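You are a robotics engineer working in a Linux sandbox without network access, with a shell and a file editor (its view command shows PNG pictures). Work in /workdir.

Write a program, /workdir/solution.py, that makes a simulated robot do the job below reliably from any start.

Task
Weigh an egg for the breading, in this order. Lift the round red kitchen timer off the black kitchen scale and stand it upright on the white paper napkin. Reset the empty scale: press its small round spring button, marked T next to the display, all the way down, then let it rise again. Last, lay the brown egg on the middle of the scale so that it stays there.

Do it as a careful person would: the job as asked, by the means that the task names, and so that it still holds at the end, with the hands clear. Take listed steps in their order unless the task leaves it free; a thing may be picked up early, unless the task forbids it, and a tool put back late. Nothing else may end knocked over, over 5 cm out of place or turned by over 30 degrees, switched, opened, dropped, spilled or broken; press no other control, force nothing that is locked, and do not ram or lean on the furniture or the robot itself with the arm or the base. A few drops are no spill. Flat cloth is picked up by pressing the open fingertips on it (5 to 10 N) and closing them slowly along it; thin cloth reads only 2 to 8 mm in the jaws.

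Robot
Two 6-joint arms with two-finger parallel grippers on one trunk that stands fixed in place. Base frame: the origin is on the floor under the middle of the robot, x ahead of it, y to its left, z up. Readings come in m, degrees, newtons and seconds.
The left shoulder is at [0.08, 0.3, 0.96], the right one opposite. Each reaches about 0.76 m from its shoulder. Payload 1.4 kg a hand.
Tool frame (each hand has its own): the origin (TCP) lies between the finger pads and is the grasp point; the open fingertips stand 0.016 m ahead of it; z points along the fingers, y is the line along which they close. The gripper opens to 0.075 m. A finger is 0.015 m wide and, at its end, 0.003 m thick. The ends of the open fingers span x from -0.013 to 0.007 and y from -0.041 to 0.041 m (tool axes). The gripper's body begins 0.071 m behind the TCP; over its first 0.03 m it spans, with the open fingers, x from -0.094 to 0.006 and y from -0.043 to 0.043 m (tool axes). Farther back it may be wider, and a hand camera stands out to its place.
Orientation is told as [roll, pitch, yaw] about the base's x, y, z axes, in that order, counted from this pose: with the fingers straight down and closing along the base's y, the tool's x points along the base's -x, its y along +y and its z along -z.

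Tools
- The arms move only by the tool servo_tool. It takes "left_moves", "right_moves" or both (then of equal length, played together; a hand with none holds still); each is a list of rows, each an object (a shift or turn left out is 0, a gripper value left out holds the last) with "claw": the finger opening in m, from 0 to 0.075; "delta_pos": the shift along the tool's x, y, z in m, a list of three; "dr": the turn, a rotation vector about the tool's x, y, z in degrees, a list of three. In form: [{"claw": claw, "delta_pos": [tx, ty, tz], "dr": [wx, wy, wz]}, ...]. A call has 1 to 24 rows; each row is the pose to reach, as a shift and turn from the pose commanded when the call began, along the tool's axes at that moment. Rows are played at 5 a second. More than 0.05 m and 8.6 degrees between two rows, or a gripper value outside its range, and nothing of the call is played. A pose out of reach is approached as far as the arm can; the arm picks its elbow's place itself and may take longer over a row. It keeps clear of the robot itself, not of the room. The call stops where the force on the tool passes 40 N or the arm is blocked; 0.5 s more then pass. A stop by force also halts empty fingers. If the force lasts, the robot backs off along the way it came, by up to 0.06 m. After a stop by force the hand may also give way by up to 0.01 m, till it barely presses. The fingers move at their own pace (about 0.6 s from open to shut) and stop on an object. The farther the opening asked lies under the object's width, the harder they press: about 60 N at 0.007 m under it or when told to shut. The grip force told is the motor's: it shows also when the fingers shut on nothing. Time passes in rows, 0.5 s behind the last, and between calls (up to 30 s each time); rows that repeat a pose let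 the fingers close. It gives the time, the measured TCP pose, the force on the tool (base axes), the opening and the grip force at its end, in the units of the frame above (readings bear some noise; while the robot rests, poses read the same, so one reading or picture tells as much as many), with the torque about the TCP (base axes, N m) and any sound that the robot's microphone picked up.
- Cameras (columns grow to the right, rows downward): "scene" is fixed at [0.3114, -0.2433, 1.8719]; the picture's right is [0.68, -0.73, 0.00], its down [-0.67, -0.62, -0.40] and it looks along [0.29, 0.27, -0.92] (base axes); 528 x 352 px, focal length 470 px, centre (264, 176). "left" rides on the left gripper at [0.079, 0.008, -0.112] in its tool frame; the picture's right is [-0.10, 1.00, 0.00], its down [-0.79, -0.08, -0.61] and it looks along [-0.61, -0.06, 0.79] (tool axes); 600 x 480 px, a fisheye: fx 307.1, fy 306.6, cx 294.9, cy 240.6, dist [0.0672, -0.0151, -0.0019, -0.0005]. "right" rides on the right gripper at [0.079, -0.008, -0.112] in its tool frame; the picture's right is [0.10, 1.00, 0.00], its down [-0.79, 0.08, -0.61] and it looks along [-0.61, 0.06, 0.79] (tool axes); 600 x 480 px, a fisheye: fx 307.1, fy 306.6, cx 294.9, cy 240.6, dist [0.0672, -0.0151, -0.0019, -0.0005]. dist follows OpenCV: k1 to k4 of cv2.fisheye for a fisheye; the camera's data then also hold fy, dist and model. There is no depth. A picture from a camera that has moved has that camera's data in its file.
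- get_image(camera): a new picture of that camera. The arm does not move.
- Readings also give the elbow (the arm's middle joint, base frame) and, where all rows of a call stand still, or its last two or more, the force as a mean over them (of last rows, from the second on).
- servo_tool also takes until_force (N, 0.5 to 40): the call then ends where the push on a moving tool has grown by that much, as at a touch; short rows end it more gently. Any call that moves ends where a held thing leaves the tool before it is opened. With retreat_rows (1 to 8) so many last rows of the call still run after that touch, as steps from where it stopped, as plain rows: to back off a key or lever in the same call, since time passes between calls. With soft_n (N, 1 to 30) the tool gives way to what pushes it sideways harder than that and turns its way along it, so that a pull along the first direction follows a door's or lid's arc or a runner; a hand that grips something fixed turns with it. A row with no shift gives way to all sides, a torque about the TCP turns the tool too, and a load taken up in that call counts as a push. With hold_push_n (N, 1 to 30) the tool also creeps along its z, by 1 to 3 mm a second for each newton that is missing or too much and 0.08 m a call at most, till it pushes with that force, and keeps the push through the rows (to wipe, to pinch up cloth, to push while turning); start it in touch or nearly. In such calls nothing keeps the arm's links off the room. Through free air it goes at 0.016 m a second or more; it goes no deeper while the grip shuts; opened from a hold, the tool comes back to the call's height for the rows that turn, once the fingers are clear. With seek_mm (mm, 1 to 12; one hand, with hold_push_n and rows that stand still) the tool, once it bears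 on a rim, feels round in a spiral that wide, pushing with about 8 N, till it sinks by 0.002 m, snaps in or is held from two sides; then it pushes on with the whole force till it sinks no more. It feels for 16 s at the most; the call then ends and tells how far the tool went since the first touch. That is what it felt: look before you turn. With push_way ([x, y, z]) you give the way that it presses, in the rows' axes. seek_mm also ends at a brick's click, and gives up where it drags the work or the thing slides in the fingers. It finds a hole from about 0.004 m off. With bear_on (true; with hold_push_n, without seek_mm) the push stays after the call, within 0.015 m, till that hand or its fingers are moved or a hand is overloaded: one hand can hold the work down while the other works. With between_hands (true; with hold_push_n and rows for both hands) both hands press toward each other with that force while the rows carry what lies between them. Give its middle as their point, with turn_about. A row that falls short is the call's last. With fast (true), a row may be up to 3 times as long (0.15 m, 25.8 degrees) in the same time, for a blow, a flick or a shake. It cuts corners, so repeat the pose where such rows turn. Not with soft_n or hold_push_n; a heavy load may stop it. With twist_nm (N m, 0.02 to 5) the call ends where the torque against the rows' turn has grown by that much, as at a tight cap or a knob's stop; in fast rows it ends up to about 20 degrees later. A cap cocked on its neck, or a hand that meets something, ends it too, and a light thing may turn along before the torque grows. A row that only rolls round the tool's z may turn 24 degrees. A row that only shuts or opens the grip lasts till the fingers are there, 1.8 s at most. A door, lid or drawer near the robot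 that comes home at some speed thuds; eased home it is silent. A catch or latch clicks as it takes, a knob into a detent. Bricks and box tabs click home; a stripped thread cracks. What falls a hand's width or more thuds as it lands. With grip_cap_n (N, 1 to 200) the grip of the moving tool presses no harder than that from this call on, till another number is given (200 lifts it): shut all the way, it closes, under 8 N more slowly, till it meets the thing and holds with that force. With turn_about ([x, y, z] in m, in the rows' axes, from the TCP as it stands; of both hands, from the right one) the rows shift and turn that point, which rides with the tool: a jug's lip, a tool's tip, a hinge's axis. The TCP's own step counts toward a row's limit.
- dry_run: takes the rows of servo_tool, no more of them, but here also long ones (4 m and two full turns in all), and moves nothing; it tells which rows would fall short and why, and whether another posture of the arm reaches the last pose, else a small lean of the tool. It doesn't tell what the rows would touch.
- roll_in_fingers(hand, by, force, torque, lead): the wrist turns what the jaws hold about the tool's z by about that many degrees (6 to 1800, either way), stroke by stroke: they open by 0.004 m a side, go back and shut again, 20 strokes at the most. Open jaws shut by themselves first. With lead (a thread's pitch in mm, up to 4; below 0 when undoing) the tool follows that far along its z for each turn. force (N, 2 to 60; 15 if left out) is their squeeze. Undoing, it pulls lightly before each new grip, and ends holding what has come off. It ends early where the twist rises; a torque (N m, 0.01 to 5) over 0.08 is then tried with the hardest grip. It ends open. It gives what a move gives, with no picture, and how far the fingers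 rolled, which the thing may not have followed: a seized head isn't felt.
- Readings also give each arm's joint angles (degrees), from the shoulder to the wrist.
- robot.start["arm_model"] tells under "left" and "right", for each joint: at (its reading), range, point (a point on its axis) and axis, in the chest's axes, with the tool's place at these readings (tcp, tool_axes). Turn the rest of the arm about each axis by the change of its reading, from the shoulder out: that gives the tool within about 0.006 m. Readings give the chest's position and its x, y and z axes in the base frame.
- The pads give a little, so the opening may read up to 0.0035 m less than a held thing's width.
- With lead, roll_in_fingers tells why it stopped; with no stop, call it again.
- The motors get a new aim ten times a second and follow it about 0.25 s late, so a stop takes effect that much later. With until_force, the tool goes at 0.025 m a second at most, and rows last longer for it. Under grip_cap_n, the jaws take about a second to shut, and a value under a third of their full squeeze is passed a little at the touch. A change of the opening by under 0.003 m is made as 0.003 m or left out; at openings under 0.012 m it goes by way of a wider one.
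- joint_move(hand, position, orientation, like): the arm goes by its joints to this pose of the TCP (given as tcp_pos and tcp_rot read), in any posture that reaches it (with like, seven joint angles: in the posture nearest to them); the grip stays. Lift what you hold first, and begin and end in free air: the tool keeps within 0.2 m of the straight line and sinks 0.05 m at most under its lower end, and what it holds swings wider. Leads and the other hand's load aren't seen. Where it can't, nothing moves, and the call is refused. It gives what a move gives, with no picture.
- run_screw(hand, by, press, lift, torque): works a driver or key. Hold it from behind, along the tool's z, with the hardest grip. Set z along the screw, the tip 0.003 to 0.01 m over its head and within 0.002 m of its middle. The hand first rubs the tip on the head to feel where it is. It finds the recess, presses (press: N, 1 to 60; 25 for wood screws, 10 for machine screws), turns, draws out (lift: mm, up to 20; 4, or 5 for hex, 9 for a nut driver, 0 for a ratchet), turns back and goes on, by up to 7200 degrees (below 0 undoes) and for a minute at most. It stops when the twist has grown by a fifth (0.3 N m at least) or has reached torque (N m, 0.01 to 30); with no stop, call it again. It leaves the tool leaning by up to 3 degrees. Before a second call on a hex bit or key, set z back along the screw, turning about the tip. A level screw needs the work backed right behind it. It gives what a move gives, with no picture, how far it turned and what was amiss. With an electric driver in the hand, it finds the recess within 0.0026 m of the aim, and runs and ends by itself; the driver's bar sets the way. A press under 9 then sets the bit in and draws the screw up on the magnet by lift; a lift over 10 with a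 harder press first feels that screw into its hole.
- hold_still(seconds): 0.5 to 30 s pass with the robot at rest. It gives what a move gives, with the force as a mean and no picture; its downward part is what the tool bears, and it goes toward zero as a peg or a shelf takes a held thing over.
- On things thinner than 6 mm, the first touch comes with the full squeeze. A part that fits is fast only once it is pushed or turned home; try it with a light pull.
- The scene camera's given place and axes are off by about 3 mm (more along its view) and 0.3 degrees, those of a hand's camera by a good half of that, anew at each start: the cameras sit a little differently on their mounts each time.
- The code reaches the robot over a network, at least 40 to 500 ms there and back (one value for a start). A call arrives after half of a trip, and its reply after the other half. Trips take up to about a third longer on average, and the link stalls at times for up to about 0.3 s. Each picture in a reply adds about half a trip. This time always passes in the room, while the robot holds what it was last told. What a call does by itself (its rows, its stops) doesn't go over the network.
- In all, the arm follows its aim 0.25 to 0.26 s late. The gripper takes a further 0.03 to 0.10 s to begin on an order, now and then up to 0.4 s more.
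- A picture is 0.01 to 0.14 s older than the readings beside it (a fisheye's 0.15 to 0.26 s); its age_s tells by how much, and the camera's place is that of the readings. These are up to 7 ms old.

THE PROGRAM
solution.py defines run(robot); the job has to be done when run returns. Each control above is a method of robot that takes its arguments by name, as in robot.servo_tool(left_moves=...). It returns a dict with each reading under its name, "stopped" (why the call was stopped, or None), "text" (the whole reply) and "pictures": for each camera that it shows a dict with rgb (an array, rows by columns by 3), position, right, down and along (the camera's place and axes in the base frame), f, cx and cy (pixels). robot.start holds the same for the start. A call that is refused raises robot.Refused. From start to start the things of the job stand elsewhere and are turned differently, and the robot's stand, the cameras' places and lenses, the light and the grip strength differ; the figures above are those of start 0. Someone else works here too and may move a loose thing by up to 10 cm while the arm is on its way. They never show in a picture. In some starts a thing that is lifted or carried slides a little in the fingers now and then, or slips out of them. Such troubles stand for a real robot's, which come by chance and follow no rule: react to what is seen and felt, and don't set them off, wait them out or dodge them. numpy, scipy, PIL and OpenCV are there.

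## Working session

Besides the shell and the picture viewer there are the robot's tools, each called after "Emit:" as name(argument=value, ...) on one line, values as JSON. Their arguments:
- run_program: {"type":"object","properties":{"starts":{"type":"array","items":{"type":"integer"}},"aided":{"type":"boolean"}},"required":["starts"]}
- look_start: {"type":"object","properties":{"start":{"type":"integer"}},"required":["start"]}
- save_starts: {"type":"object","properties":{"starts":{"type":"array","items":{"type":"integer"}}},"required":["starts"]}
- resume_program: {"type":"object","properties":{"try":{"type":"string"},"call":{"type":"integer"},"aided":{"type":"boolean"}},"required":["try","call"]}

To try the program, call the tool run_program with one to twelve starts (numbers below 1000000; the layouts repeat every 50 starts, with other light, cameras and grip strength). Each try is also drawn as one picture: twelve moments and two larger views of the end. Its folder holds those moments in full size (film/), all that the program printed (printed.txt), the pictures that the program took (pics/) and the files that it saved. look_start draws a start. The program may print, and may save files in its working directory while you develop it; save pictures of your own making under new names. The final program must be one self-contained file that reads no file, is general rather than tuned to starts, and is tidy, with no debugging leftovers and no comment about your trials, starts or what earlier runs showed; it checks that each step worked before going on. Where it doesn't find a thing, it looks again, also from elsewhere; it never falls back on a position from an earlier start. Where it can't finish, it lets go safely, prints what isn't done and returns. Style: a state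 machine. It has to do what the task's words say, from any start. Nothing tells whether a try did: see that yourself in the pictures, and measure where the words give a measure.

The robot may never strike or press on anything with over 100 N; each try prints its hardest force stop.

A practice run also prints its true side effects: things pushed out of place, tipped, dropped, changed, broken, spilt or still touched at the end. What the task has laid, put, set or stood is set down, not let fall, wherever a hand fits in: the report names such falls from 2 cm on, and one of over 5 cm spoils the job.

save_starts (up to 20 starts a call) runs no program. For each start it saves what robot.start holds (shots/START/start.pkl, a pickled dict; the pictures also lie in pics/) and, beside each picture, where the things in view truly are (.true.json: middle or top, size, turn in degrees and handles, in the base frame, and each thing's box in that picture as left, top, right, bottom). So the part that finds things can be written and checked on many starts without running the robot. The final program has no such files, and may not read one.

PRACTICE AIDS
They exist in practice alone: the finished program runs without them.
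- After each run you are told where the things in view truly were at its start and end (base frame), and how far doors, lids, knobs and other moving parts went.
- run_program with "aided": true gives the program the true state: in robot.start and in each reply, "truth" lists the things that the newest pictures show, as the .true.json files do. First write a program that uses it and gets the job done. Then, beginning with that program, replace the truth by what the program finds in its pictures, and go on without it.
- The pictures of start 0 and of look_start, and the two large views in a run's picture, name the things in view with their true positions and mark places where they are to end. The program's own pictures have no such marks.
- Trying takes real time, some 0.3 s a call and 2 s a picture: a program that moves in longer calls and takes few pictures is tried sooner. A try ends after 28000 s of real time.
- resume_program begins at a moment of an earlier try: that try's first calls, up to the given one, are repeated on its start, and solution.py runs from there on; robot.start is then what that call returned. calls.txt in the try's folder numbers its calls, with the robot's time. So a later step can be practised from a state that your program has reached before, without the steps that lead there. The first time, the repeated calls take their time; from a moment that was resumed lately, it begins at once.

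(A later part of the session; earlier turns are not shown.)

```bash
mkdir -p /workdir/dev && cd /workdir && cat > dev/kin.py <<'EOF'
import numpy as np, pickle
from scipy.spatial.transform import Rotation as Rot
from scipy.optimize import least_squares
d=pickle.load(open('/workdir/shots/0/start.pkl','rb'))
AM=d['arm_model']
def fk(hand,q,pts=False):
    m=AM[hand]; R=np.eye(3); t=np.zeros(3); P=[]
    for a,p,ax,qq in zip(m['at'],m['point'],m['axis'],q):
        ax=np.array(ax); p=np.array(p)
        P.append(R@p+t+[0,0,.96])
        if np.linalg.norm(ax)<.5: continue
        Ri=Rot.from_rotvec(ax/np.linalg.norm(ax)*np.radians(qq-a)).as_matrix()
        t=t+R@(p-Ri@p); R=R@Ri
    out=(R@np.array(m['tcp'])+t+[0,0,.96], R@np.array(m['tool_axes']).T)
    return out+(np.array(P),) if pts else out
R0=np.diag([-1.,1,-1])
def ori(yaw,tilt,roll=0):
    return Rot.from_euler('z',yaw,degrees=True).as_matrix()@Rot.from_euler('y',-tilt,degrees=True).as_matrix()@R0@Rot.from_euler('z',roll,degrees=True).as_matrix()
def ik(hand,p,R):
    rg=np.array(AM[hand]['range'],float); rg[2]=[-1e-6,1e-6]; rg[3,0]=14
    def f(q):
        pp,RR=fk(hand,q)
        return np.r_[pp-p,0.2*Rot.from_matrix(RR@R.T).as_rotvec()]
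    r=least_squares(f,[0,40,0,80,0,90,0],bounds=(rg[:,0],rg[:,1]),x_scale=100)
    return r.x,np.linalg.norm(r.fun)
if __name__=='__main__':
    for r in [.35,.4,.45,.5,.53,.56,.6,.626,.652,.693]:
        s=''
        for tilt in range(0,75,5):
            q,e=ik('right',np.array([.06+r,-.3,.937]),ori(0,tilt))
            if e<1e-3: s+=f' {tilt}:{q[3]:.0f}/{q[4]:.0f}'
        print(r,s)
EOF
python3 dev/kin.py
python3 -c "
from PIL import Image
W=Image.new('RGB',(1600,1000))
for i,(s,b) in enumerate([(0,(200,135,340,265)),(1,(220,105,360,235)),(4,(50,10,260,150)),(2,(20,50,170,190))]):
    im=Image.open(f'shots/{s}/pics/000_scene.png').crop(b); k=min(800/im.width,500/im.height)
    W.paste(im.resize((int(im.width*k),int(im.height*k)),Image.BICUBIC),((i%2)*800,(i//2)*500))
W.save('pics/z.png')"
```

```text
0.35  0:80/72 5:86/66 10:93/59 15:99/53 20:105/46 25:111/40 30:116/33 35:122/26 40:128/20 45:133/12 50:138/5 55:144/-3 60:149/-11 65:154/-20 70:159/-30
0.4  0:59/80 5:68/72 10:76/64 15:84/57 20:91/49 25:98/42 30:104/34 35:111/27 40:117/19 45:123/11 50:129/3 55:134/-5 60:139/-14 65:144/-24 70:149/-34
0.45  10:54/73 15:65/63 20:74/54 25:83/46 30:90/38 35:98/29 40:105/21 45:111/13 50:117/4 55:123/-5 60:128/-14 65:133/-24 70:138/-34
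0.5  20:51/64 25:63/53 30:73/43 35:82/34 40:90/25 45:97/16 50:104/7 55:110/-2 60:116/-12 65:121/-22 70:126/-31
0.53  30:60/49 35:71/38 40:80/28 45:88/19 50:95/9 55:102/-0 60:108/-10 65:114/-19 70:118/-29
0.56  35:56/44 40:68/33 45:77/23 50:86/13 55:93/3 60:99/-7 65:105/-17 70:110/-26
0.6  45:60/30 50:70/19 55:79/8 60:86/-2 65:93/-12 70:98/-22
0.626  50:57/24 55:68/13 60:76/2 65:83/-8 70:89/-18
0.652  55:54/19 60:65/7 65:73/-4 70:80/-14
0.693  65:52/6 70:61/-6
```

View /workdir/pics/z.png

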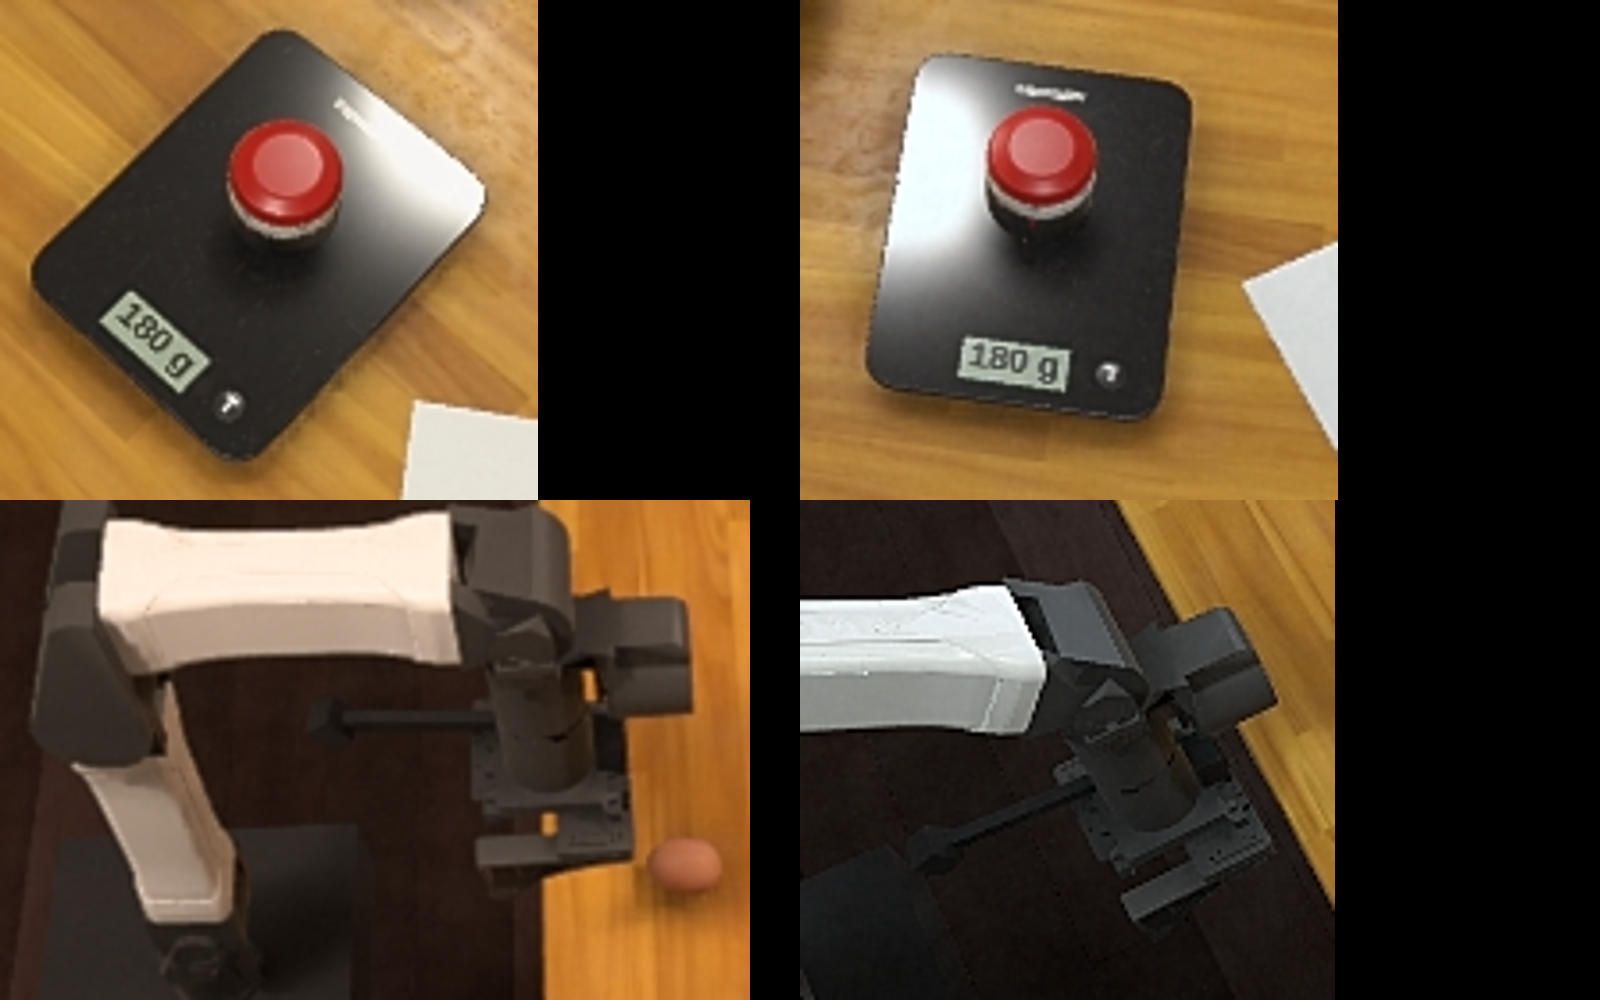

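```bash
cd /workdir && cat > dev/base.py <<'EOF'
import numpy as np, pickle, cv2
from scipy.spatial.transform import Rotation as Rot
R0=np.diag([-1.,1,-1])
BASE={'left':np.array([.06,.3]),'right':np.array([.06,-.3])}
def ori(yaw,tilt,roll=0):
    return Rot.from_euler('z',yaw,degrees=True).as_matrix()@Rot.from_euler('y',-tilt,degrees=True).as_matrix()@R0@Rot.from_euler('z',roll,degrees=True).as_matrix()
def az(h,p):
    d=np.array(p[:2])-BASE[h]; return np.degrees(np.arctan2(d[1],d[0]))
class B:
    def __init__(s,robot):
        s.r=robot; s.last=robot.start; s.log=[]; s.rec('start',robot.start)
    def rec(s,tag,rep):
        s.log.append((tag,dict(rep))); 
        if 'left_tcp_pos' in rep: s.last=rep
        return rep
    def save(s): pickle.dump(s.log,open('log.pkl','wb'))
    def pose(s,h):
        return np.array(s.last[h+'_tcp_pos']),Rot.from_euler('xyz',s.last[h+'_tcp_rot'],degrees=True).as_matrix()@R0
    def rows(s,h,p,R,step=.03,turn=7,claw=None):
        p0,Ra=s.pose(h); d=Ra.T@(np.array(p)-p0); w=Rot.from_matrix(Ra.T@R).as_rotvec(degrees=True)
        n=int(min(24,max(1,np.ceil(np.linalg.norm(d)/step),np.ceil(np.linalg.norm(w)/turn))))
        rows=[{'delta_pos':list(map(float,d*(i+1)/n)),'dr':list(map(float,w*(i+1)/n))} for i in range(n)]
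        if claw is not None:
            for r in rows: r['claw']=claw
        return rows
    def go(s,h,p,R,tag='go',step=.03,claw=None,**kw):
        rep=s.rec(tag,s.r.servo_tool(**{h+'_moves':s.rows(h,p,R,step,claw=claw)},**kw))
        pp,RR=s.pose(h)
        print(tag,h,'t',rep['time'],'err mm',np.round((pp-p)*1e3,1),'rot',np.round(Rot.from_matrix(RR@R.T).as_rotvec(degrees=True),1),'F',rep[h+'_force'],'q',rep[h+'_joint angles'],rep['stopped'],list(rep.get('pictures',{})))
        return rep
    def pic(s,c,tag='pic'):
        return s.rec(tag,s.r.get_image(camera=c))
    def thing(s,n,rep=None):
        for t in (rep or s.r.start)['truth']:
            if t['name']==n: return t
EOF
cat dev/base.py > solution.py; cat >> solution.py <<'EOF'
def run(robot):
    b=B(robot)
    try:
        print(type(robot.start['truth']), str(robot.start['truth'])[:600])
        T=np.array([.61,0,.935]); E=np.array([.521,.318,.921])
        for h in ('right','left'):
            p,R=b.pose(h); rep=b.go(h,p+[0,0,.15],R,'up')
        print(rep['text']); print(rep.keys())
        rep=b.pic('scene'); print(rep['text']); print(rep.keys())
        h='right'; a=az(h,T); u=np.array([np.cos(np.radians(a)),np.sin(np.radians(a)),0])
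        for back,up,tilt in [(.2,.13,20),(.13,.1,35),(.1,.06,48),(.07,.03,48),(.07,.03,48),(.07,.03,48)]:
            b.go(h,T-u*back+[0,0,up],ori(a,tilt)); b.pic(h)
        b.pic('scene')
        for tilt in (42,44,46,48):
            print(tilt,robot.dry_run(right_moves=b.rows(h,T,ori(a,tilt),1,100))['text'])
        h='left'; a=az(h,E); u=np.array([np.cos(np.radians(a)),np.sin(np.radians(a)),0])
        for back,up,tilt in [(.08,.12,15),(.03,.06,20)]:
            b.go(h,E-u*back+[0,0,up],ori(a,tilt)); b.pic(h)
        b.go(h,np.array([.42,.1,1.02]),ori(-80,40)); b.pic(h); b.pic('scene')
    finally: b.save()
EOF
```

```text
(no output)
```

Emit:
run_program(starts=[0], aided=true)

```text
start 0: the program ran to its end; ended at 18 s after 27 calls; force stops 0; side effects: none; picture: runs/003_start0/film.png
truly, at the start (base frame, m): kitchen timer middle [0.61, 0.0, 0.935], turned -90.0 degrees; paper napkin middle [0.568, -0.222, 0.901], its own corners [[0.479, -0.19, 0.9], [0.56, -0.316, 0.9], [0.56, -0.316, 0.901], [0.479, -0.19, 0.901]], 54% lying open; kitchen scale tare button middle [0.504, -0.055, 0.919], slid to -0.0 (shut 0.0, open 0.002); egg middle [0.521, 0.318, 0.921], turned 60.0 degrees; kitchen scale pan top [0.608, 0.0, 0.918], turned -90.0 degrees; kitchen scale middle [0.59, 0.0, 0.909], turned -90.0 degrees; small ramekin middle [0.695, 0.475, 0.923], turned -90.0 degrees; dial middle [0.61, 0.0, 0.966], turned to 0.0 degrees (shut 0.0, open 355.0)
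truly, at the end (base frame, m): kitchen timer middle [0.61, 0.0, 0.935], turned -90.0 degrees; paper napkin middle [0.568, -0.222, 0.901], its own corners [[0.479, -0.19, 0.9], [0.56, -0.316, 0.9], [0.56, -0.316, 0.901], [0.479, -0.19, 0.901]], 54% lying open; kitchen scale tare button middle [0.504, -0.055, 0.919], slid to -0.0 (shut 0.0, open 0.002); egg middle [0.521, 0.318, 0.921], turned 60.0 degrees; kitchen scale pan top [0.608, 0.0, 0.918], turned -90.0 degrees; dial middle [0.61, 0.0, 0.966], turned to 0.0 degrees (shut 0.0, open 355.0); kitchen scale middle [0.59, 0.0, 0.909], turned -90.0 degrees; small glass bowl middle [0.814, 0.058, 0.923], turned -90.0 degrees; rectangular dish middle [0.772, 0.253, 0.934], turned -90.0 degrees; spoon middle [0.745, -0.385, 0.909], turned 6.0 degrees
truly, parts that move: kitchen scale tare button slides from 0 (shut) to 2 (open) mm: -0 at the start, -0 to -0 on the way, -0 at the end; dial turns from 0 (shut) to 355 (open) degrees: 0 at the start, 0 to 0 on the way, 0 at the end
]
time: 3.3
left_tcp_pos: [0.3042, 0.3, 1.0334]
left_tcp_rot: [-0.4, -0.2, 0.0]
left_force: [-4.5, 0.2, -3.9]
left_ft_torque: [-0.01, -0.06, -0.04]
left_opening: 0.0749
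left_gripper_force: 0.0
left_joint angles: [-0.2, 4.4, 0.0, 87.7, 87.7, 89.6, -0.2]
left_elbow: [0.1, 0.3, 1.2229]
right_tcp_pos: [0.3048, -0.3003, 1.033]
right_tcp_rot: [-0.4, -0.2, 0.5]
right_force: [-2.4, 0.9, -2.8]
right_ft_torque: [-0.05, -0.04, 0.0]
right_opening: 0.0749
right_gripper_force: 0.1
right_joint angles: [0.2, 4.6, 0.0, 87.6, 87.6, 90.4, -0.3]
right_elbow: [0.101, -0.3001, 1.223]
left joints allow a turn about the tool's z of: [100.0, -100.0]
chest position: [-0.0001, 0.0001, 0.96]
chest axes: [[1.0, 0.0, 0.0], [0.0, 1.0, 0.0], [0.0, 0.0, 1.0]]
dict_keys(['stopped', 'text', 'time', 'left_tcp_pos', 'left_tcp_rot', 'left_force', 'left_ft_torque', 'left_opening', 'left_gripper_force', 'left_joint angles', 'left_elbow', 'right_tcp_pos', 'right_tcp_rot', 'right_force', 'right_ft_torque', 'right_opening', 'right_gripper_force', 'right_joint angles', 'right_elbow', "left joints allow a turn about the tool's z of", 'chest position', 'chest axes', 'truth', 'pictures'])
taken
dict_keys(['stopped', 'text', 'taken', 'truth', 'pictures'])
go right t 5.9 err mm [-0.1 -0.8  3.5] rot [ 0.5 -0.1 -0.4] F [-3.7, -2.9, -3.3] q [28.4, 34.2, 0.0, 38.2, 87.3, 89.7, 0.3] None []
go right t 7.3 err mm [ 1.   1.3 -7.9] rot [-0.6  0.9  0. ] F [9.0, 4.5, 5.4] q [28.7, 31.2, 0.0, 57.5, 57.3, 90.1, 0.0] None []
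go right t 8.6 err mm [1.2 0.5 1.1] rot [-0.2 -0.2  0.1] F [6.3, 4.7, 2.3] q [28.6, 23.8, 0.0, 82.7, 25.4, 90.1, -0.2] None []
go right t 9.6 err mm [-4.6 -2.4  4.4] rot [ 0.1 -0.2  0.2] F [-8.5, -3.9, -1.2] q [28.6, 29.6, 0.0, 80.3, 21.8, 89.9, -0.1] None []
go right t 10.5 err mm [1.2 1.  1.8] rot [ 0.1 -0.4  0.1] F [-6.6, -3.1, -0.5] q [28.6, 31.2, 0.0, 78.6, 21.8, 90.0, -0.2] None []
go right t 11.4 err mm [1.2 1.  1.9] rot [ 0.3 -0.3  0.3] F [-2.5, -1.2, -0.6] q [28.6, 31.1, 0.0, 78.7, 21.8, 89.7, -0.2] None []
42 every row is in reach
44 every row is in reach
46 every row is in reach
48 every row is in reach
go left t 13.4 err mm [-3.1 -2.1  1.3] rot [-0.2  0.4 -0.3] F [-5.6, -0.6, -4.3] q [-2.0, 22.7, 0.0, 62.1, 80.6, 89.8, 0.0] None []
go left t 14.7 err mm [5.3 1.5 4.3] rot [ 0.1 -0.7  0.1] F [5.8, -1.4, 2.4] q [-2.4, 27.6, 0.0, 68.9, 62.7, 90.1, 0.0] None []
go left t 17.9 err mm [ 0.6  3.2 -3.2] rot [0.2 0.3 0.6] F [-5.3, 0.9, -2.8] q [19.8, 15.4, 0.0, 82.3, 59.6, 56.5, -52.5] None []
```

```bash
cd /workdir && ls runs/003_start0 runs/003_start0/pics && head -40 runs/003_start0/calls.txt | cut -c1-200; head -c 1500 runs/003_start0/printed.txt; cat > dev/mont.py <<'EOF'
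import sys
from PIL import Image
def mont(files,out,cols=3,scale=1.0):
    ims=[Image.open(f).convert('RGB') if isinstance(f,str) else Image.fromarray(f) for f in files]
    w=max(i.width for i in ims); h=max(i.height for i in ims)
    W=Image.new('RGB',(w*cols,h*((len(ims)+cols-1)//cols)))
    for k,i in enumerate(ims): W.paste(i,((k%cols)*w,(k//cols)*h))
    if scale!=1: W=W.resize((int(W.width*scale),int(W.height*scale)),Image.LANCZOS)
    W.save(out)
if __name__=='__main__':
    mont(sys.argv[4:],sys.argv[1],int(sys.argv[2]),float(sys.argv[3]))
EOF
python3 dev/mont.py pics/a.png 3 1 $(ls runs/003_start0/pics/*_right.png | sed -n '2,4p;5p') $(ls runs/003_start0/pics/*_left.png | tail -3) $(ls runs/003_start0/pics/*_scene.png | tail -2)
```

```text
runs/003_start0:
calls.txt
film
film.png
log.pkl
pics
printed.txt
solution.py

runs/003_start0/pics:
000_left.json
000_left.png
000_right.json
000_right.png
000_scene.json
000_scene.png
003_scene.json
003_scene.png
005_right.json
005_right.png
007_right.json
007_right.png
010_right.json
010_right.png
012_right.json
012_right.png
014_right.json
014_right.png
016_right.json
016_right.png
017_scene.json
017_scene.png
023_left.json
023_left.png
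025_left.json
025_left.png
028_left.json
028_left.png
029_scene.json
029_scene.png
1 1.8 s servo_tool
2 3.3 s servo_tool
3 3.4 s get_image
4 5.9 s servo_tool
5 6.0 s get_image
6 7.3 s servo_tool
7 7.3 s get_image
8 8.6 s servo_tool
9 8.6 s get_image
10 9.6 s servo_tool
11 9.7 s get_image
12 10.5 s servo_tool
13 10.5 s get_image
14 11.4 s servo_tool
15 11.4 s get_image
16 11.5 s get_image
17 11.6 s dry_run
18 11.7 s dry_run
19 11.8 s dry_run
20 11.8 s dry_run
21 13.4 s servo_tool
22 13.5 s get_image
23 14.7 s servo_tool
24 14.8 s get_image
25 17.9 s servo_tool
26 18.0 s get_image
27 18.3 s get_image
<class 'list'> [{'name': 'kitchen timer', 'centre': [0.61, 0.0, 0.935], 'size': [0.062, 0.062, 0.034], 'yaw': -90.0, 'tilt': 0, 'foot_top_z': [0.918, 0.952]}, {'name': 'paper napkin', 'centre': [0.568, -0.222, 0.901], 'corners': [[0.661, -0.25, 0.9], [0.58, -0.124, 0.9], [0.479, -0.19, 0.9], [0.56, -0.316, 0.9]], 'top_z': 0.901, 'own_corners': [[0.479, -0.19, 0.9], [0.56, -0.316, 0.9], [0.56, -0.316, 0.901], [0.479, -0.19, 0.901]], 'lies_open': 0.54}, {'name': 'kitchen scale tare button', 'centre': [0.504, -0.055, 0.919], 'handles': [[0.504, -0.055, 0.921]], 'moves': 'slides', 'axis': [0.0, 0.0, -1.0], 'now'
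up right t 1.8 err mm [-1.2  0.1 -1.6] rot [0.  0.  0.1] F [-4.5, -0.3, -3.8] q [0.3, 4.6, 0.0, 87.7, 87.6, 90.4, -0.3] None []
up left t 3.3 err mm [-1.4 -0.3 -1.3] rot [ 0.  -0.2 -0.1] F [-4.5, 0.2, -3.9] q [-0.2, 4.4, 0.0, 87.7, 87.7, 89.6, -0.2] None []
time: 3.3
left_tcp_pos: [0.3042, 0.3, 1.0334]
left_tcp_rot: [-0.4, -0.2, 0.0]
left_force: [-4.5, 0.2, -3.9]
left_ft_torque: [-0.01, -0.06, -0.04]
left_opening: 0.0749
left_gripper_force: 0.0
left_joint angles: [-0.2, 4.4, 0.0, 87.7, 87.7, 89.6, -0.2]
left_elbow: [0.1, 0.3, 1.2229]
right_tcp_pos: [0.3048, -0.3003, 1.033]
right_tcp_rot: [-0.4, -0.2, 0.5]
right_force: [-2.4, 0.9, -2.8]
right_ft_torque: [-0.05, -0.04, 0.0]
right_opening: 0.0749
right_gripper_force: 0.1
right_joint angles: [0.2, 4.6, 0.0, 87.6, 87.6, 90.4, -0.3]
right_elbow: [0.101, -0.3001, 1.223]
left joints allow a turn about the tool's z of: [100.0, -10
```

View /workdir/pics/a.png

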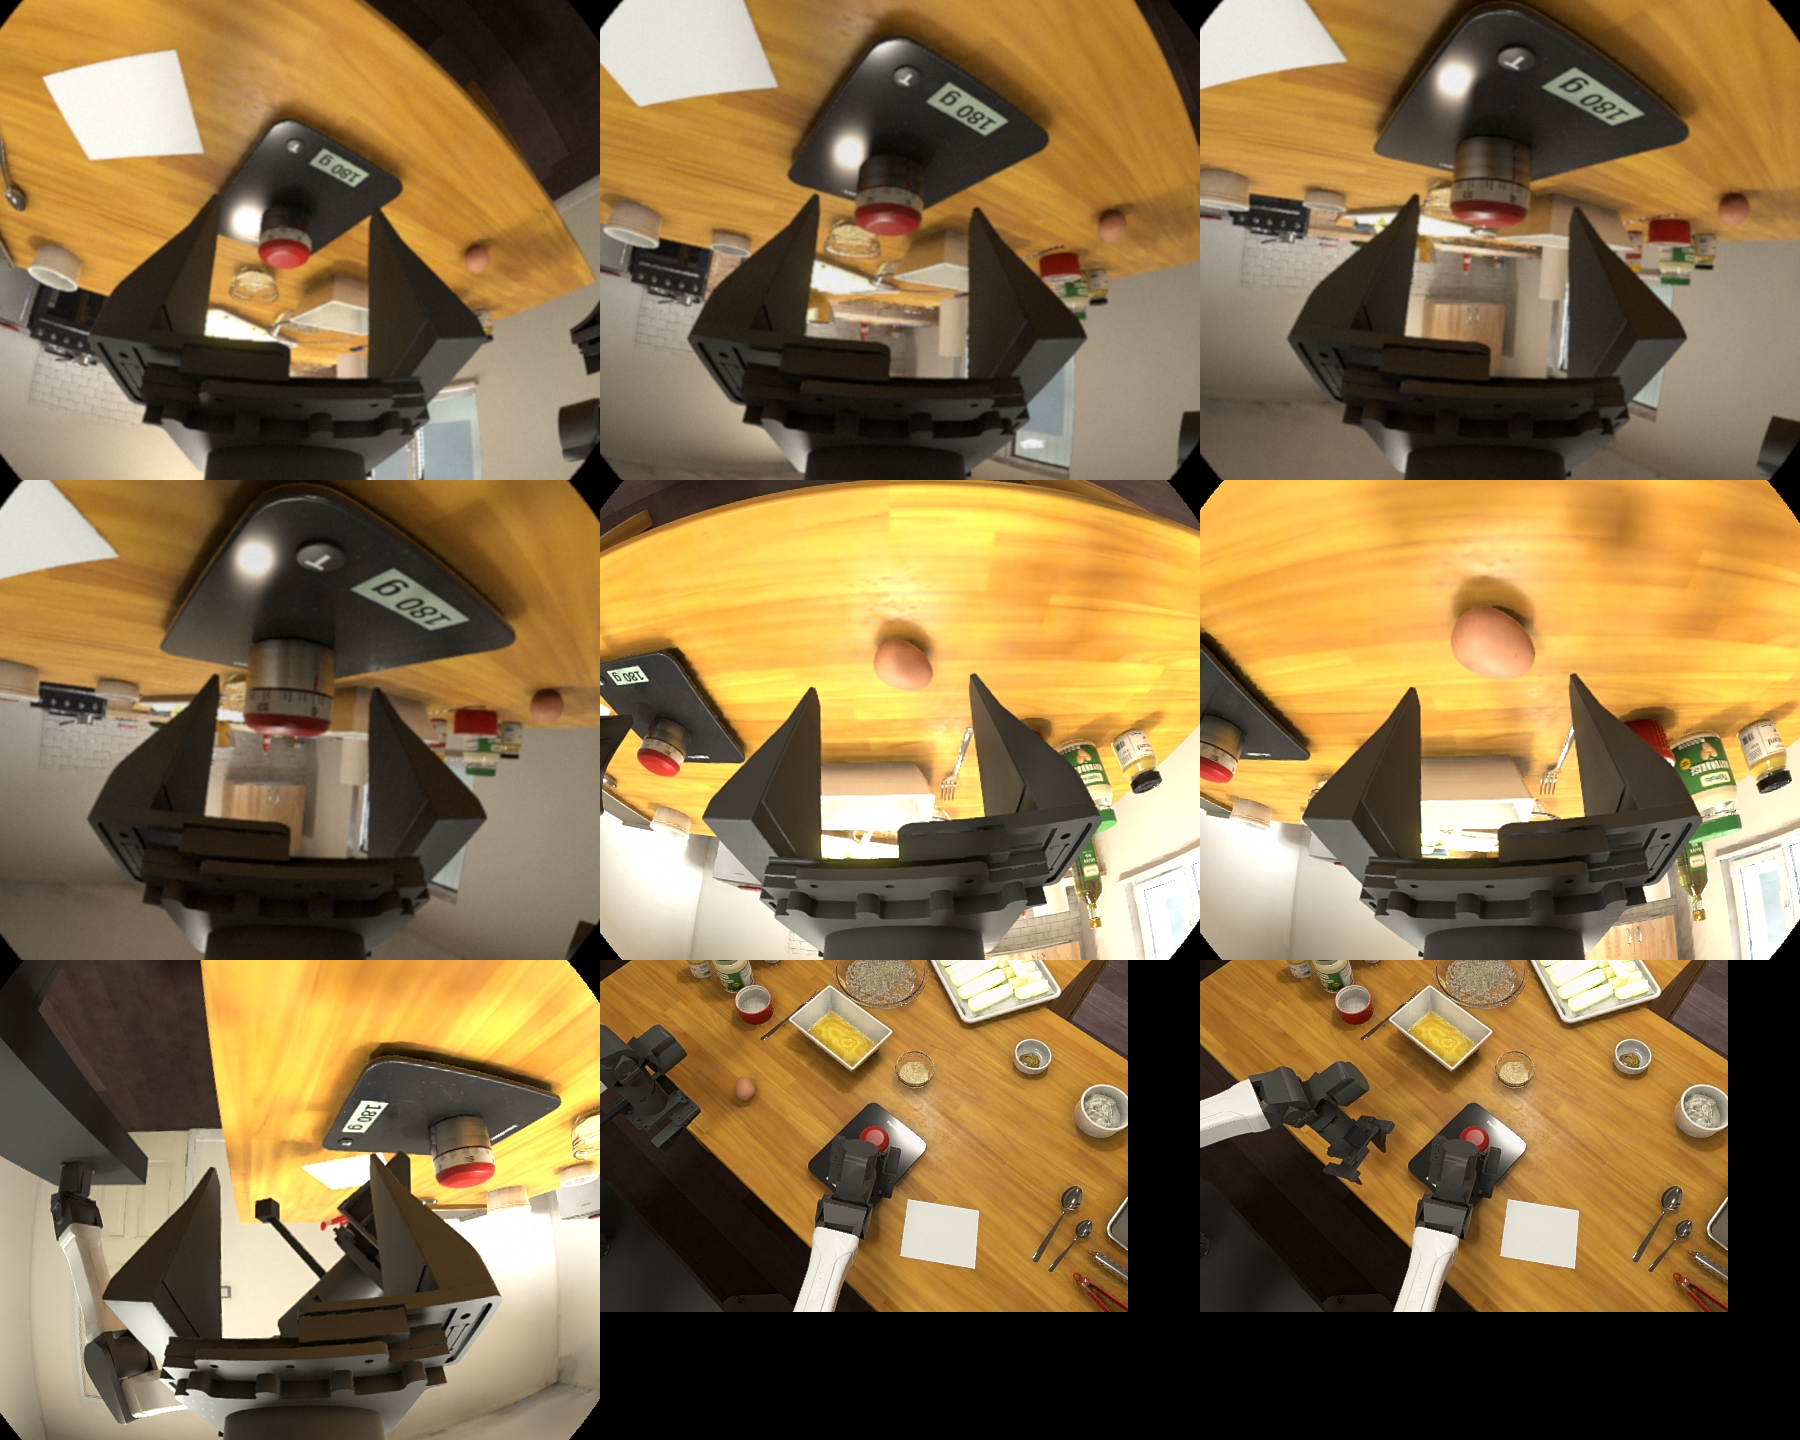

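```bash
cd /workdir && cat > dev/cam.py <<'EOF'
import numpy as np, cv2
from scipy.spatial.transform import Rotation as Rot
class Cam:
    def __init__(s,p):
        s.rgb=p['rgb']; s.p=np.array(p['position'],float)
        U,_,V=np.linalg.svd(np.array([p['right'],p['down'],p['along']],float).T); s.R=U@V
        s.f=np.array([p['f'],p.get('fy',p['f'])]); s.c=np.array([p['cx'],p['cy']]); s.k=np.array(p['dist']) if 'dist' in p else None
    def proj(s,X):
        Y=(np.asarray(X,float)-s.p)@s.R
        if s.k is None: return Y[...,:2]/Y[...,2:]*s.f+s.c
        r=np.hypot(Y[...,0],Y[...,1])+1e-12; t=np.arctan2(r,Y[...,2]); t2=t*t
        td=t*(1+t2*(s.k[0]+t2*(s.k[1]+t2*(s.k[2]+t2*s.k[3]))))
        return Y[...,:2]*(td/r)[...,None]*s.f+s.c
    def ray(s,uv):
        m=(np.asarray(uv,float)-s.c)/s.f
        if s.k is None: d=np.concatenate([m,np.ones(m.shape[:-1]+(1,))],-1)
        else:
            td=np.linalg.norm(m,axis=-1)+1e-12; t=td.copy()
            for _ in range(12):
                t2=t*t; t=td/(1+t2*(s.k[0]+t2*(s.k[1]+t2*(s.k[2]+t2*s.k[3]))))
            d=np.concatenate([m*(np.sin(t)/td)[...,None],np.cos(t)[...,None]],-1)
        d=d@s.R.T
        return d/np.linalg.norm(d,axis=-1,keepdims=True)
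    def plane(s,uv,z):
        d=s.ray(uv); return s.p+d*((z-s.p[2])/d[...,2])[...,None]
def rect(cam,c,half,z,res=0.0005):
    n=int(2*half/res); g=(np.arange(n)-n/2+.5)*res
    X=np.stack([c[0]-g[:,None]+0*g[None],c[1]-g[None]+0*g[:,None],np.full((n,n),z)],-1)
    uv=cam.proj(X).astype(np.float32)
    return cv2.remap(cam.rgb,uv[...,0],uv[...,1],cv2.INTER_CUBIC)
def circ(c,r,z,n=60):
    a=np.linspace(0,2*np.pi,n); return np.c_[c[0]+r*np.cos(a),c[1]+r*np.sin(a),np.full(n,z)]
def draw(im,uv,col,k=1):
    cv2.polylines(im,[np.round(((uv+.5)*k-.5)*16).astype(np.int32)],False,col,1,cv2.LINE_AA,4)
EOF
cat > dev/t1.py <<'EOF'
import pickle,sys; sys.path.insert(0,'dev')
from cam import *; from mont import mont
L=pickle.load(open('runs/003_start0/log.pkl','rb'))
out=[]
for tag,r in L[1:]:
    for n,p in r.get('pictures',{}).items():
        if n=='scene': continue
        c=Cam(p); im=c.rgb.copy(); print(n,c.p,p['age_s'])
        for z in (.918,.952,.98): draw(im,c.proj(circ([.61,0],.031,z)),(0,255,0))
        draw(im,c.proj(circ([.504,-.055],.009,.921)),(0,255,0))
        P=np.array([[.48,-.085],[.7,-.085],[.7,.085],[.48,.085],[.48,-.085]]); t=np.linspace(0,4,81)
        draw(im,c.proj(np.c_[np.interp(t,range(5),P[:,0]),np.interp(t,range(5),P[:,1]),np.full(81,.918)]),(0,255,0))
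        draw(im,c.proj(circ([.521,.318],.025,.921)),(0,255,0))
        out.append(im)
print(L[4][1]['truth'][:2])
mont([out[i] for i in (0,1,3,5,7,8)],'pics/a.png')
EOF
python3 dev/t1.py
```

```text
right [ 0.3389 -0.1576  1.1466] 0.218
right [ 0.3882 -0.1291  1.0761] 0.2
right [ 0.4077 -0.1199  1.0125] 0.205
right [ 0.4282 -0.1085  0.9855] 0.2
right [ 0.4336 -0.1051  0.9824] 0.194
right [ 0.434  -0.1054  0.9826] 0.219
left [0.3335 0.3168 1.131 ] 0.257
left [0.3827 0.3211 1.062 ] 0.229
left [0.4041 0.2348 1.0526] 0.26
[{'name': 'kitchen timer', 'centre': [0.61, 0.0, 0.935], 'size': [0.062, 0.062, 0.034], 'yaw': -90.0, 'tilt': 0, 'foot_top_z': [0.918, 0.952]}, {'name': 'paper napkin', 'centre': [0.568, -0.222, 0.901], 'corners': [[0.661, -0.25, 0.9], [0.58, -0.124, 0.9], [0.479, -0.19, 0.9], [0.56, -0.316, 0.9]], 'top_z': 0.901, 'own_corners': [[0.479, -0.19, 0.9], [0.56, -0.316, 0.9], [0.56, -0.316, 0.901], [0.479, -0.19, 0.901]], 'lies_open': 0.54}]
```

View /workdir/pics/a.png

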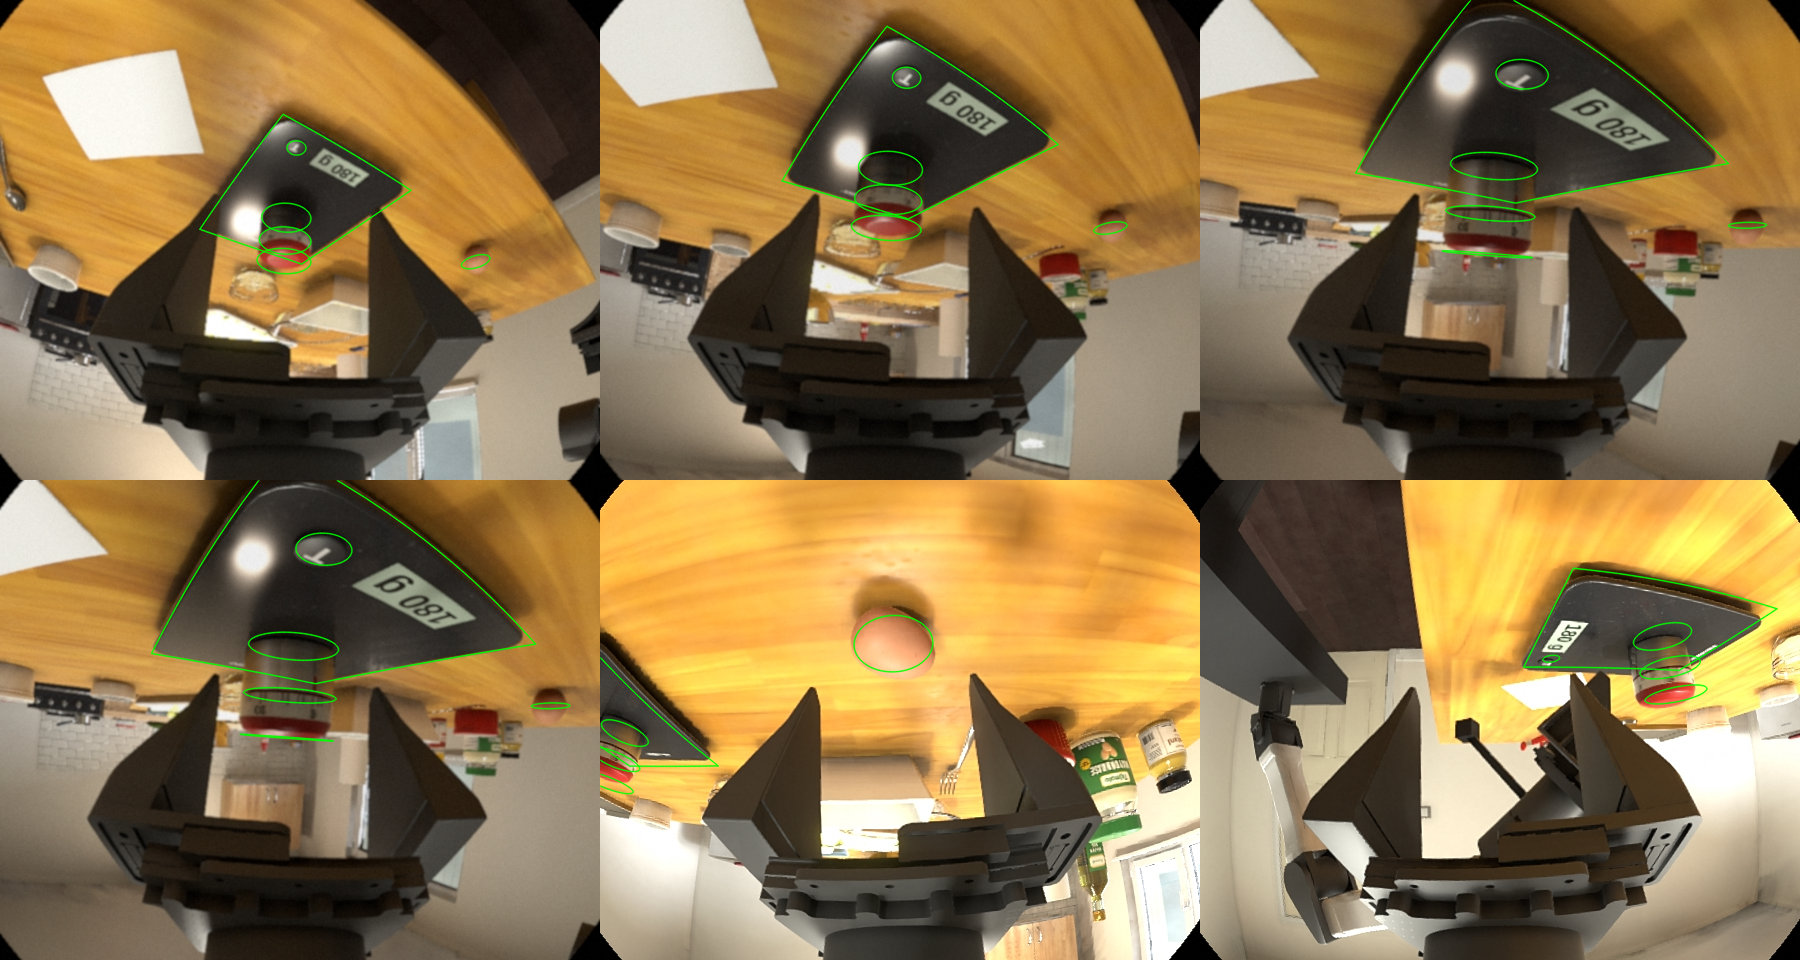

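```bash
cd /workdir && python3 -c "
from PIL import Image
W=Image.new('RGB',(1600,1500))
a=Image.open('runs/003_start0/pics/016_right.png').crop((140,0,540,270)).rotate(180).resize((1200,810),Image.BICUBIC)
b=Image.open('runs/003_start0/pics/028_left.png').crop((310,70,590,230)).rotate(180).resize((1120,640),Image.BICUBIC)
W.paste(a,(0,0)); W.paste(b,(0,820)); W.crop((0,0,1200,1460)).save('pics/z.png')"
```

```text
(no output)
```

View /workdir/pics/z.png

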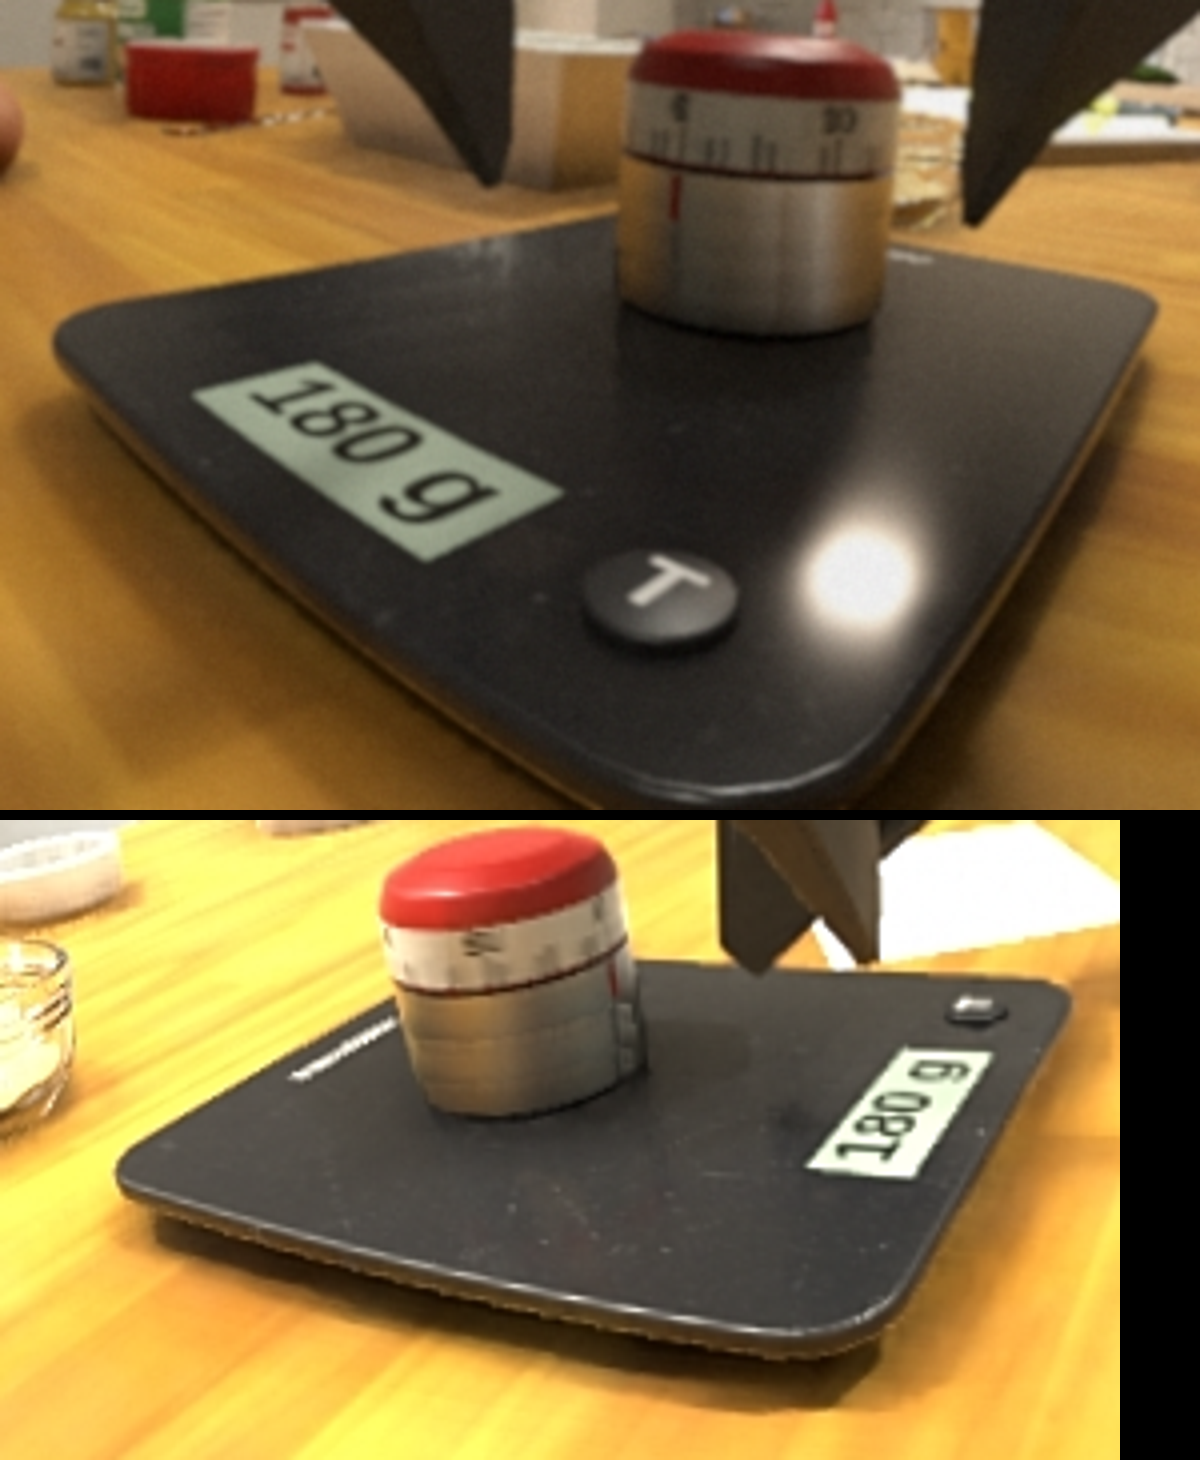

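```bash
cd /workdir && cat >> dev/base.py <<'EOF'
    def settle(s,h,p,R,tol=.0015,n=2,**kw):
        for i in range(n):
            if np.linalg.norm(s.pose(h)[0]-p)<tol: break
            s.go(h,p,R,'settle',**kw)
    def claw(s,h,c,n=1,**kw):
        rep=s.rec('claw',s.r.servo_tool(**{h+'_moves':[{'claw':c}]*n},**kw))
        print('claw',c,rep[h+'_opening'],rep[h+'_gripper_force'],rep[h+'_tcp_pos'],rep[h+'_force'],rep['stopped'],[l for l in rep['text'].split('\n') if 'sound' in l or 'heard' in l])
        return rep
    def shift(s,h,d,n=1,tag='shift',**kw):
        p,R=s.pose(h); t=R.T@np.array(d,float)
        rep=s.rec(tag,s.r.servo_tool(**{h+'_moves':[{'delta_pos':list(map(float,t*(i+1)/n))} for i in range(n)]},**kw))
        print(tag,d,'->',rep[h+'_tcp_pos'],rep[h+'_tcp_rot'],'F',rep[h+'_force'],rep[h+'_opening'],rep['stopped'],[k for k in rep if k not in s.r.start])
        return rep
def min_tilt(h,p,reach=.505):
    r=np.linalg.norm(np.array(p[:2])-BASE[h])
    for t in np.arange(0,70,.5):
        a=np.radians(t)
        if np.hypot(r-.02-.24*np.sin(a)+.044*np.cos(a),p[2]-.96+.24*np.cos(a)+.044*np.sin(a))<reach: break
    return t
def hd(a): return np.array([np.cos(np.radians(a)),np.sin(np.radians(a)),0])
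Z=np.array([0,0,1.])
EOF
cat dev/base.py > solution.py; cat >> solution.py <<'EOF'
def run(robot):
    b=B(robot)
    try:
        T=np.array(b.thing('kitchen timer')['centre']); N=np.array(b.thing('paper napkin')['centre']); K=np.array(b.thing('kitchen scale tare button')['handles'][0])
        E=np.array(b.thing('egg')['centre']); G=np.array(b.thing('kitchen scale pan')['top']); ey=b.thing('egg')['yaw']
        for h in ('right','left'):
            p,R=b.pose(h); p[2]=1.03; b.go(h,p,R,'up')
        h='right'; a=az(h,T); T=T+[0,0,.003]; t=min_tilt(h,T+.015*Z); R=ori(a,t); print('tilt',t)
        b.go(h,T-hd(a)*.13+.1*Z,ori(a,35)); b.pic(h)
        b.go(h,T-hd(a)*.07+.03*Z,R); b.pic(h)
        b.go(h,T-hd(a)*.05+.012*Z,R); b.settle(h,T-hd(a)*.05+.012*Z,R); b.pic(h)
        b.go(h,T,R,step=.012); b.settle(h,T,R); b.pic(h)
        b.claw(h,0,grip_cap_n=25); b.pic(h)
        b.go(h,T+.015*Z,R,step=.006); b.pic(h)
        P=N.copy(); P[2]=T[2]-.017; R=ori(az(h,P),t)
        b.go(h,P+.032*Z,R,step=.02); b.pic(h)
        b.go(h,P+.012*Z,R,step=.01); b.pic(h)
        for i in range(6): b.shift(h,[0,0,-.003])
        b.pic(h)
        b.claw(h,.075,3); b.pic(h)
        b.go(h,P-hd(az(h,P))*.08+.06*Z,R); b.pic(h); b.pic('scene')
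        a=az(h,K); t=min_tilt(h,K+.04*Z); R=ori(a,t); print('tilt',t)
        tip=R@np.array([0,0,.016])
        b.go(h,K-tip+.05*Z-hd(a)*.03,R,claw=0); b.pic(h)
        b.go(h,K-tip+.02*Z,R); b.settle(h,K-tip+.02*Z,R); b.pic(h)
        b.go(h,K-tip+.006*Z,R); b.settle(h,K-tip+.006*Z,R); b.pic(h)
        for i in range(7):
            rep=b.shift(h,[0,0,-.003]); b.pic(h)
        print(rep['text'])
        b.shift(h,[0,0,.03],3); b.pic(h)
        b.go(h,np.array([.33,-.33,1.05]),ori(0,20),claw=.075); b.pic('scene')
        h='left'; Q=G+.021*Z; t=min_tilt(h,Q+.012*Z); a=(ey+90)%180-90; R=ori(a,t); print('egg',t,a)
        b.go(h,E-hd(a)*.06+.09*Z,R); b.pic(h)
        b.go(h,E-hd(a)*.03+.03*Z,R); b.settle(h,E-hd(a)*.03+.03*Z,R); b.pic(h)
        b.go(h,E+.002*Z,R,step=.01); b.settle(h,E+.002*Z,R); b.pic(h)
        b.claw(h,0,grip_cap_n=10); b.pic(h)
        b.go(h,E+.035*Z,R,step=.008); b.pic(h)
        R=ori(az(h,Q),t)
        b.go(h,Q+.015*Z,R,step=.02); b.settle(h,Q+.015*Z,R); b.pic(h)
        for i in range(6): b.shift(h,[0,0,-.003]); b.pic(h)
        b.claw(h,.05,3); b.pic(h); b.claw(h,.075,3); b.pic(h)
        b.go(h,Q-hd(az(h,Q))*.08+.06*Z,R); b.pic(h)
        robot.hold_still(seconds=3); b.pic(h); b.pic('scene')
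    finally: b.save()
EOF
```

```text
(no output)
```

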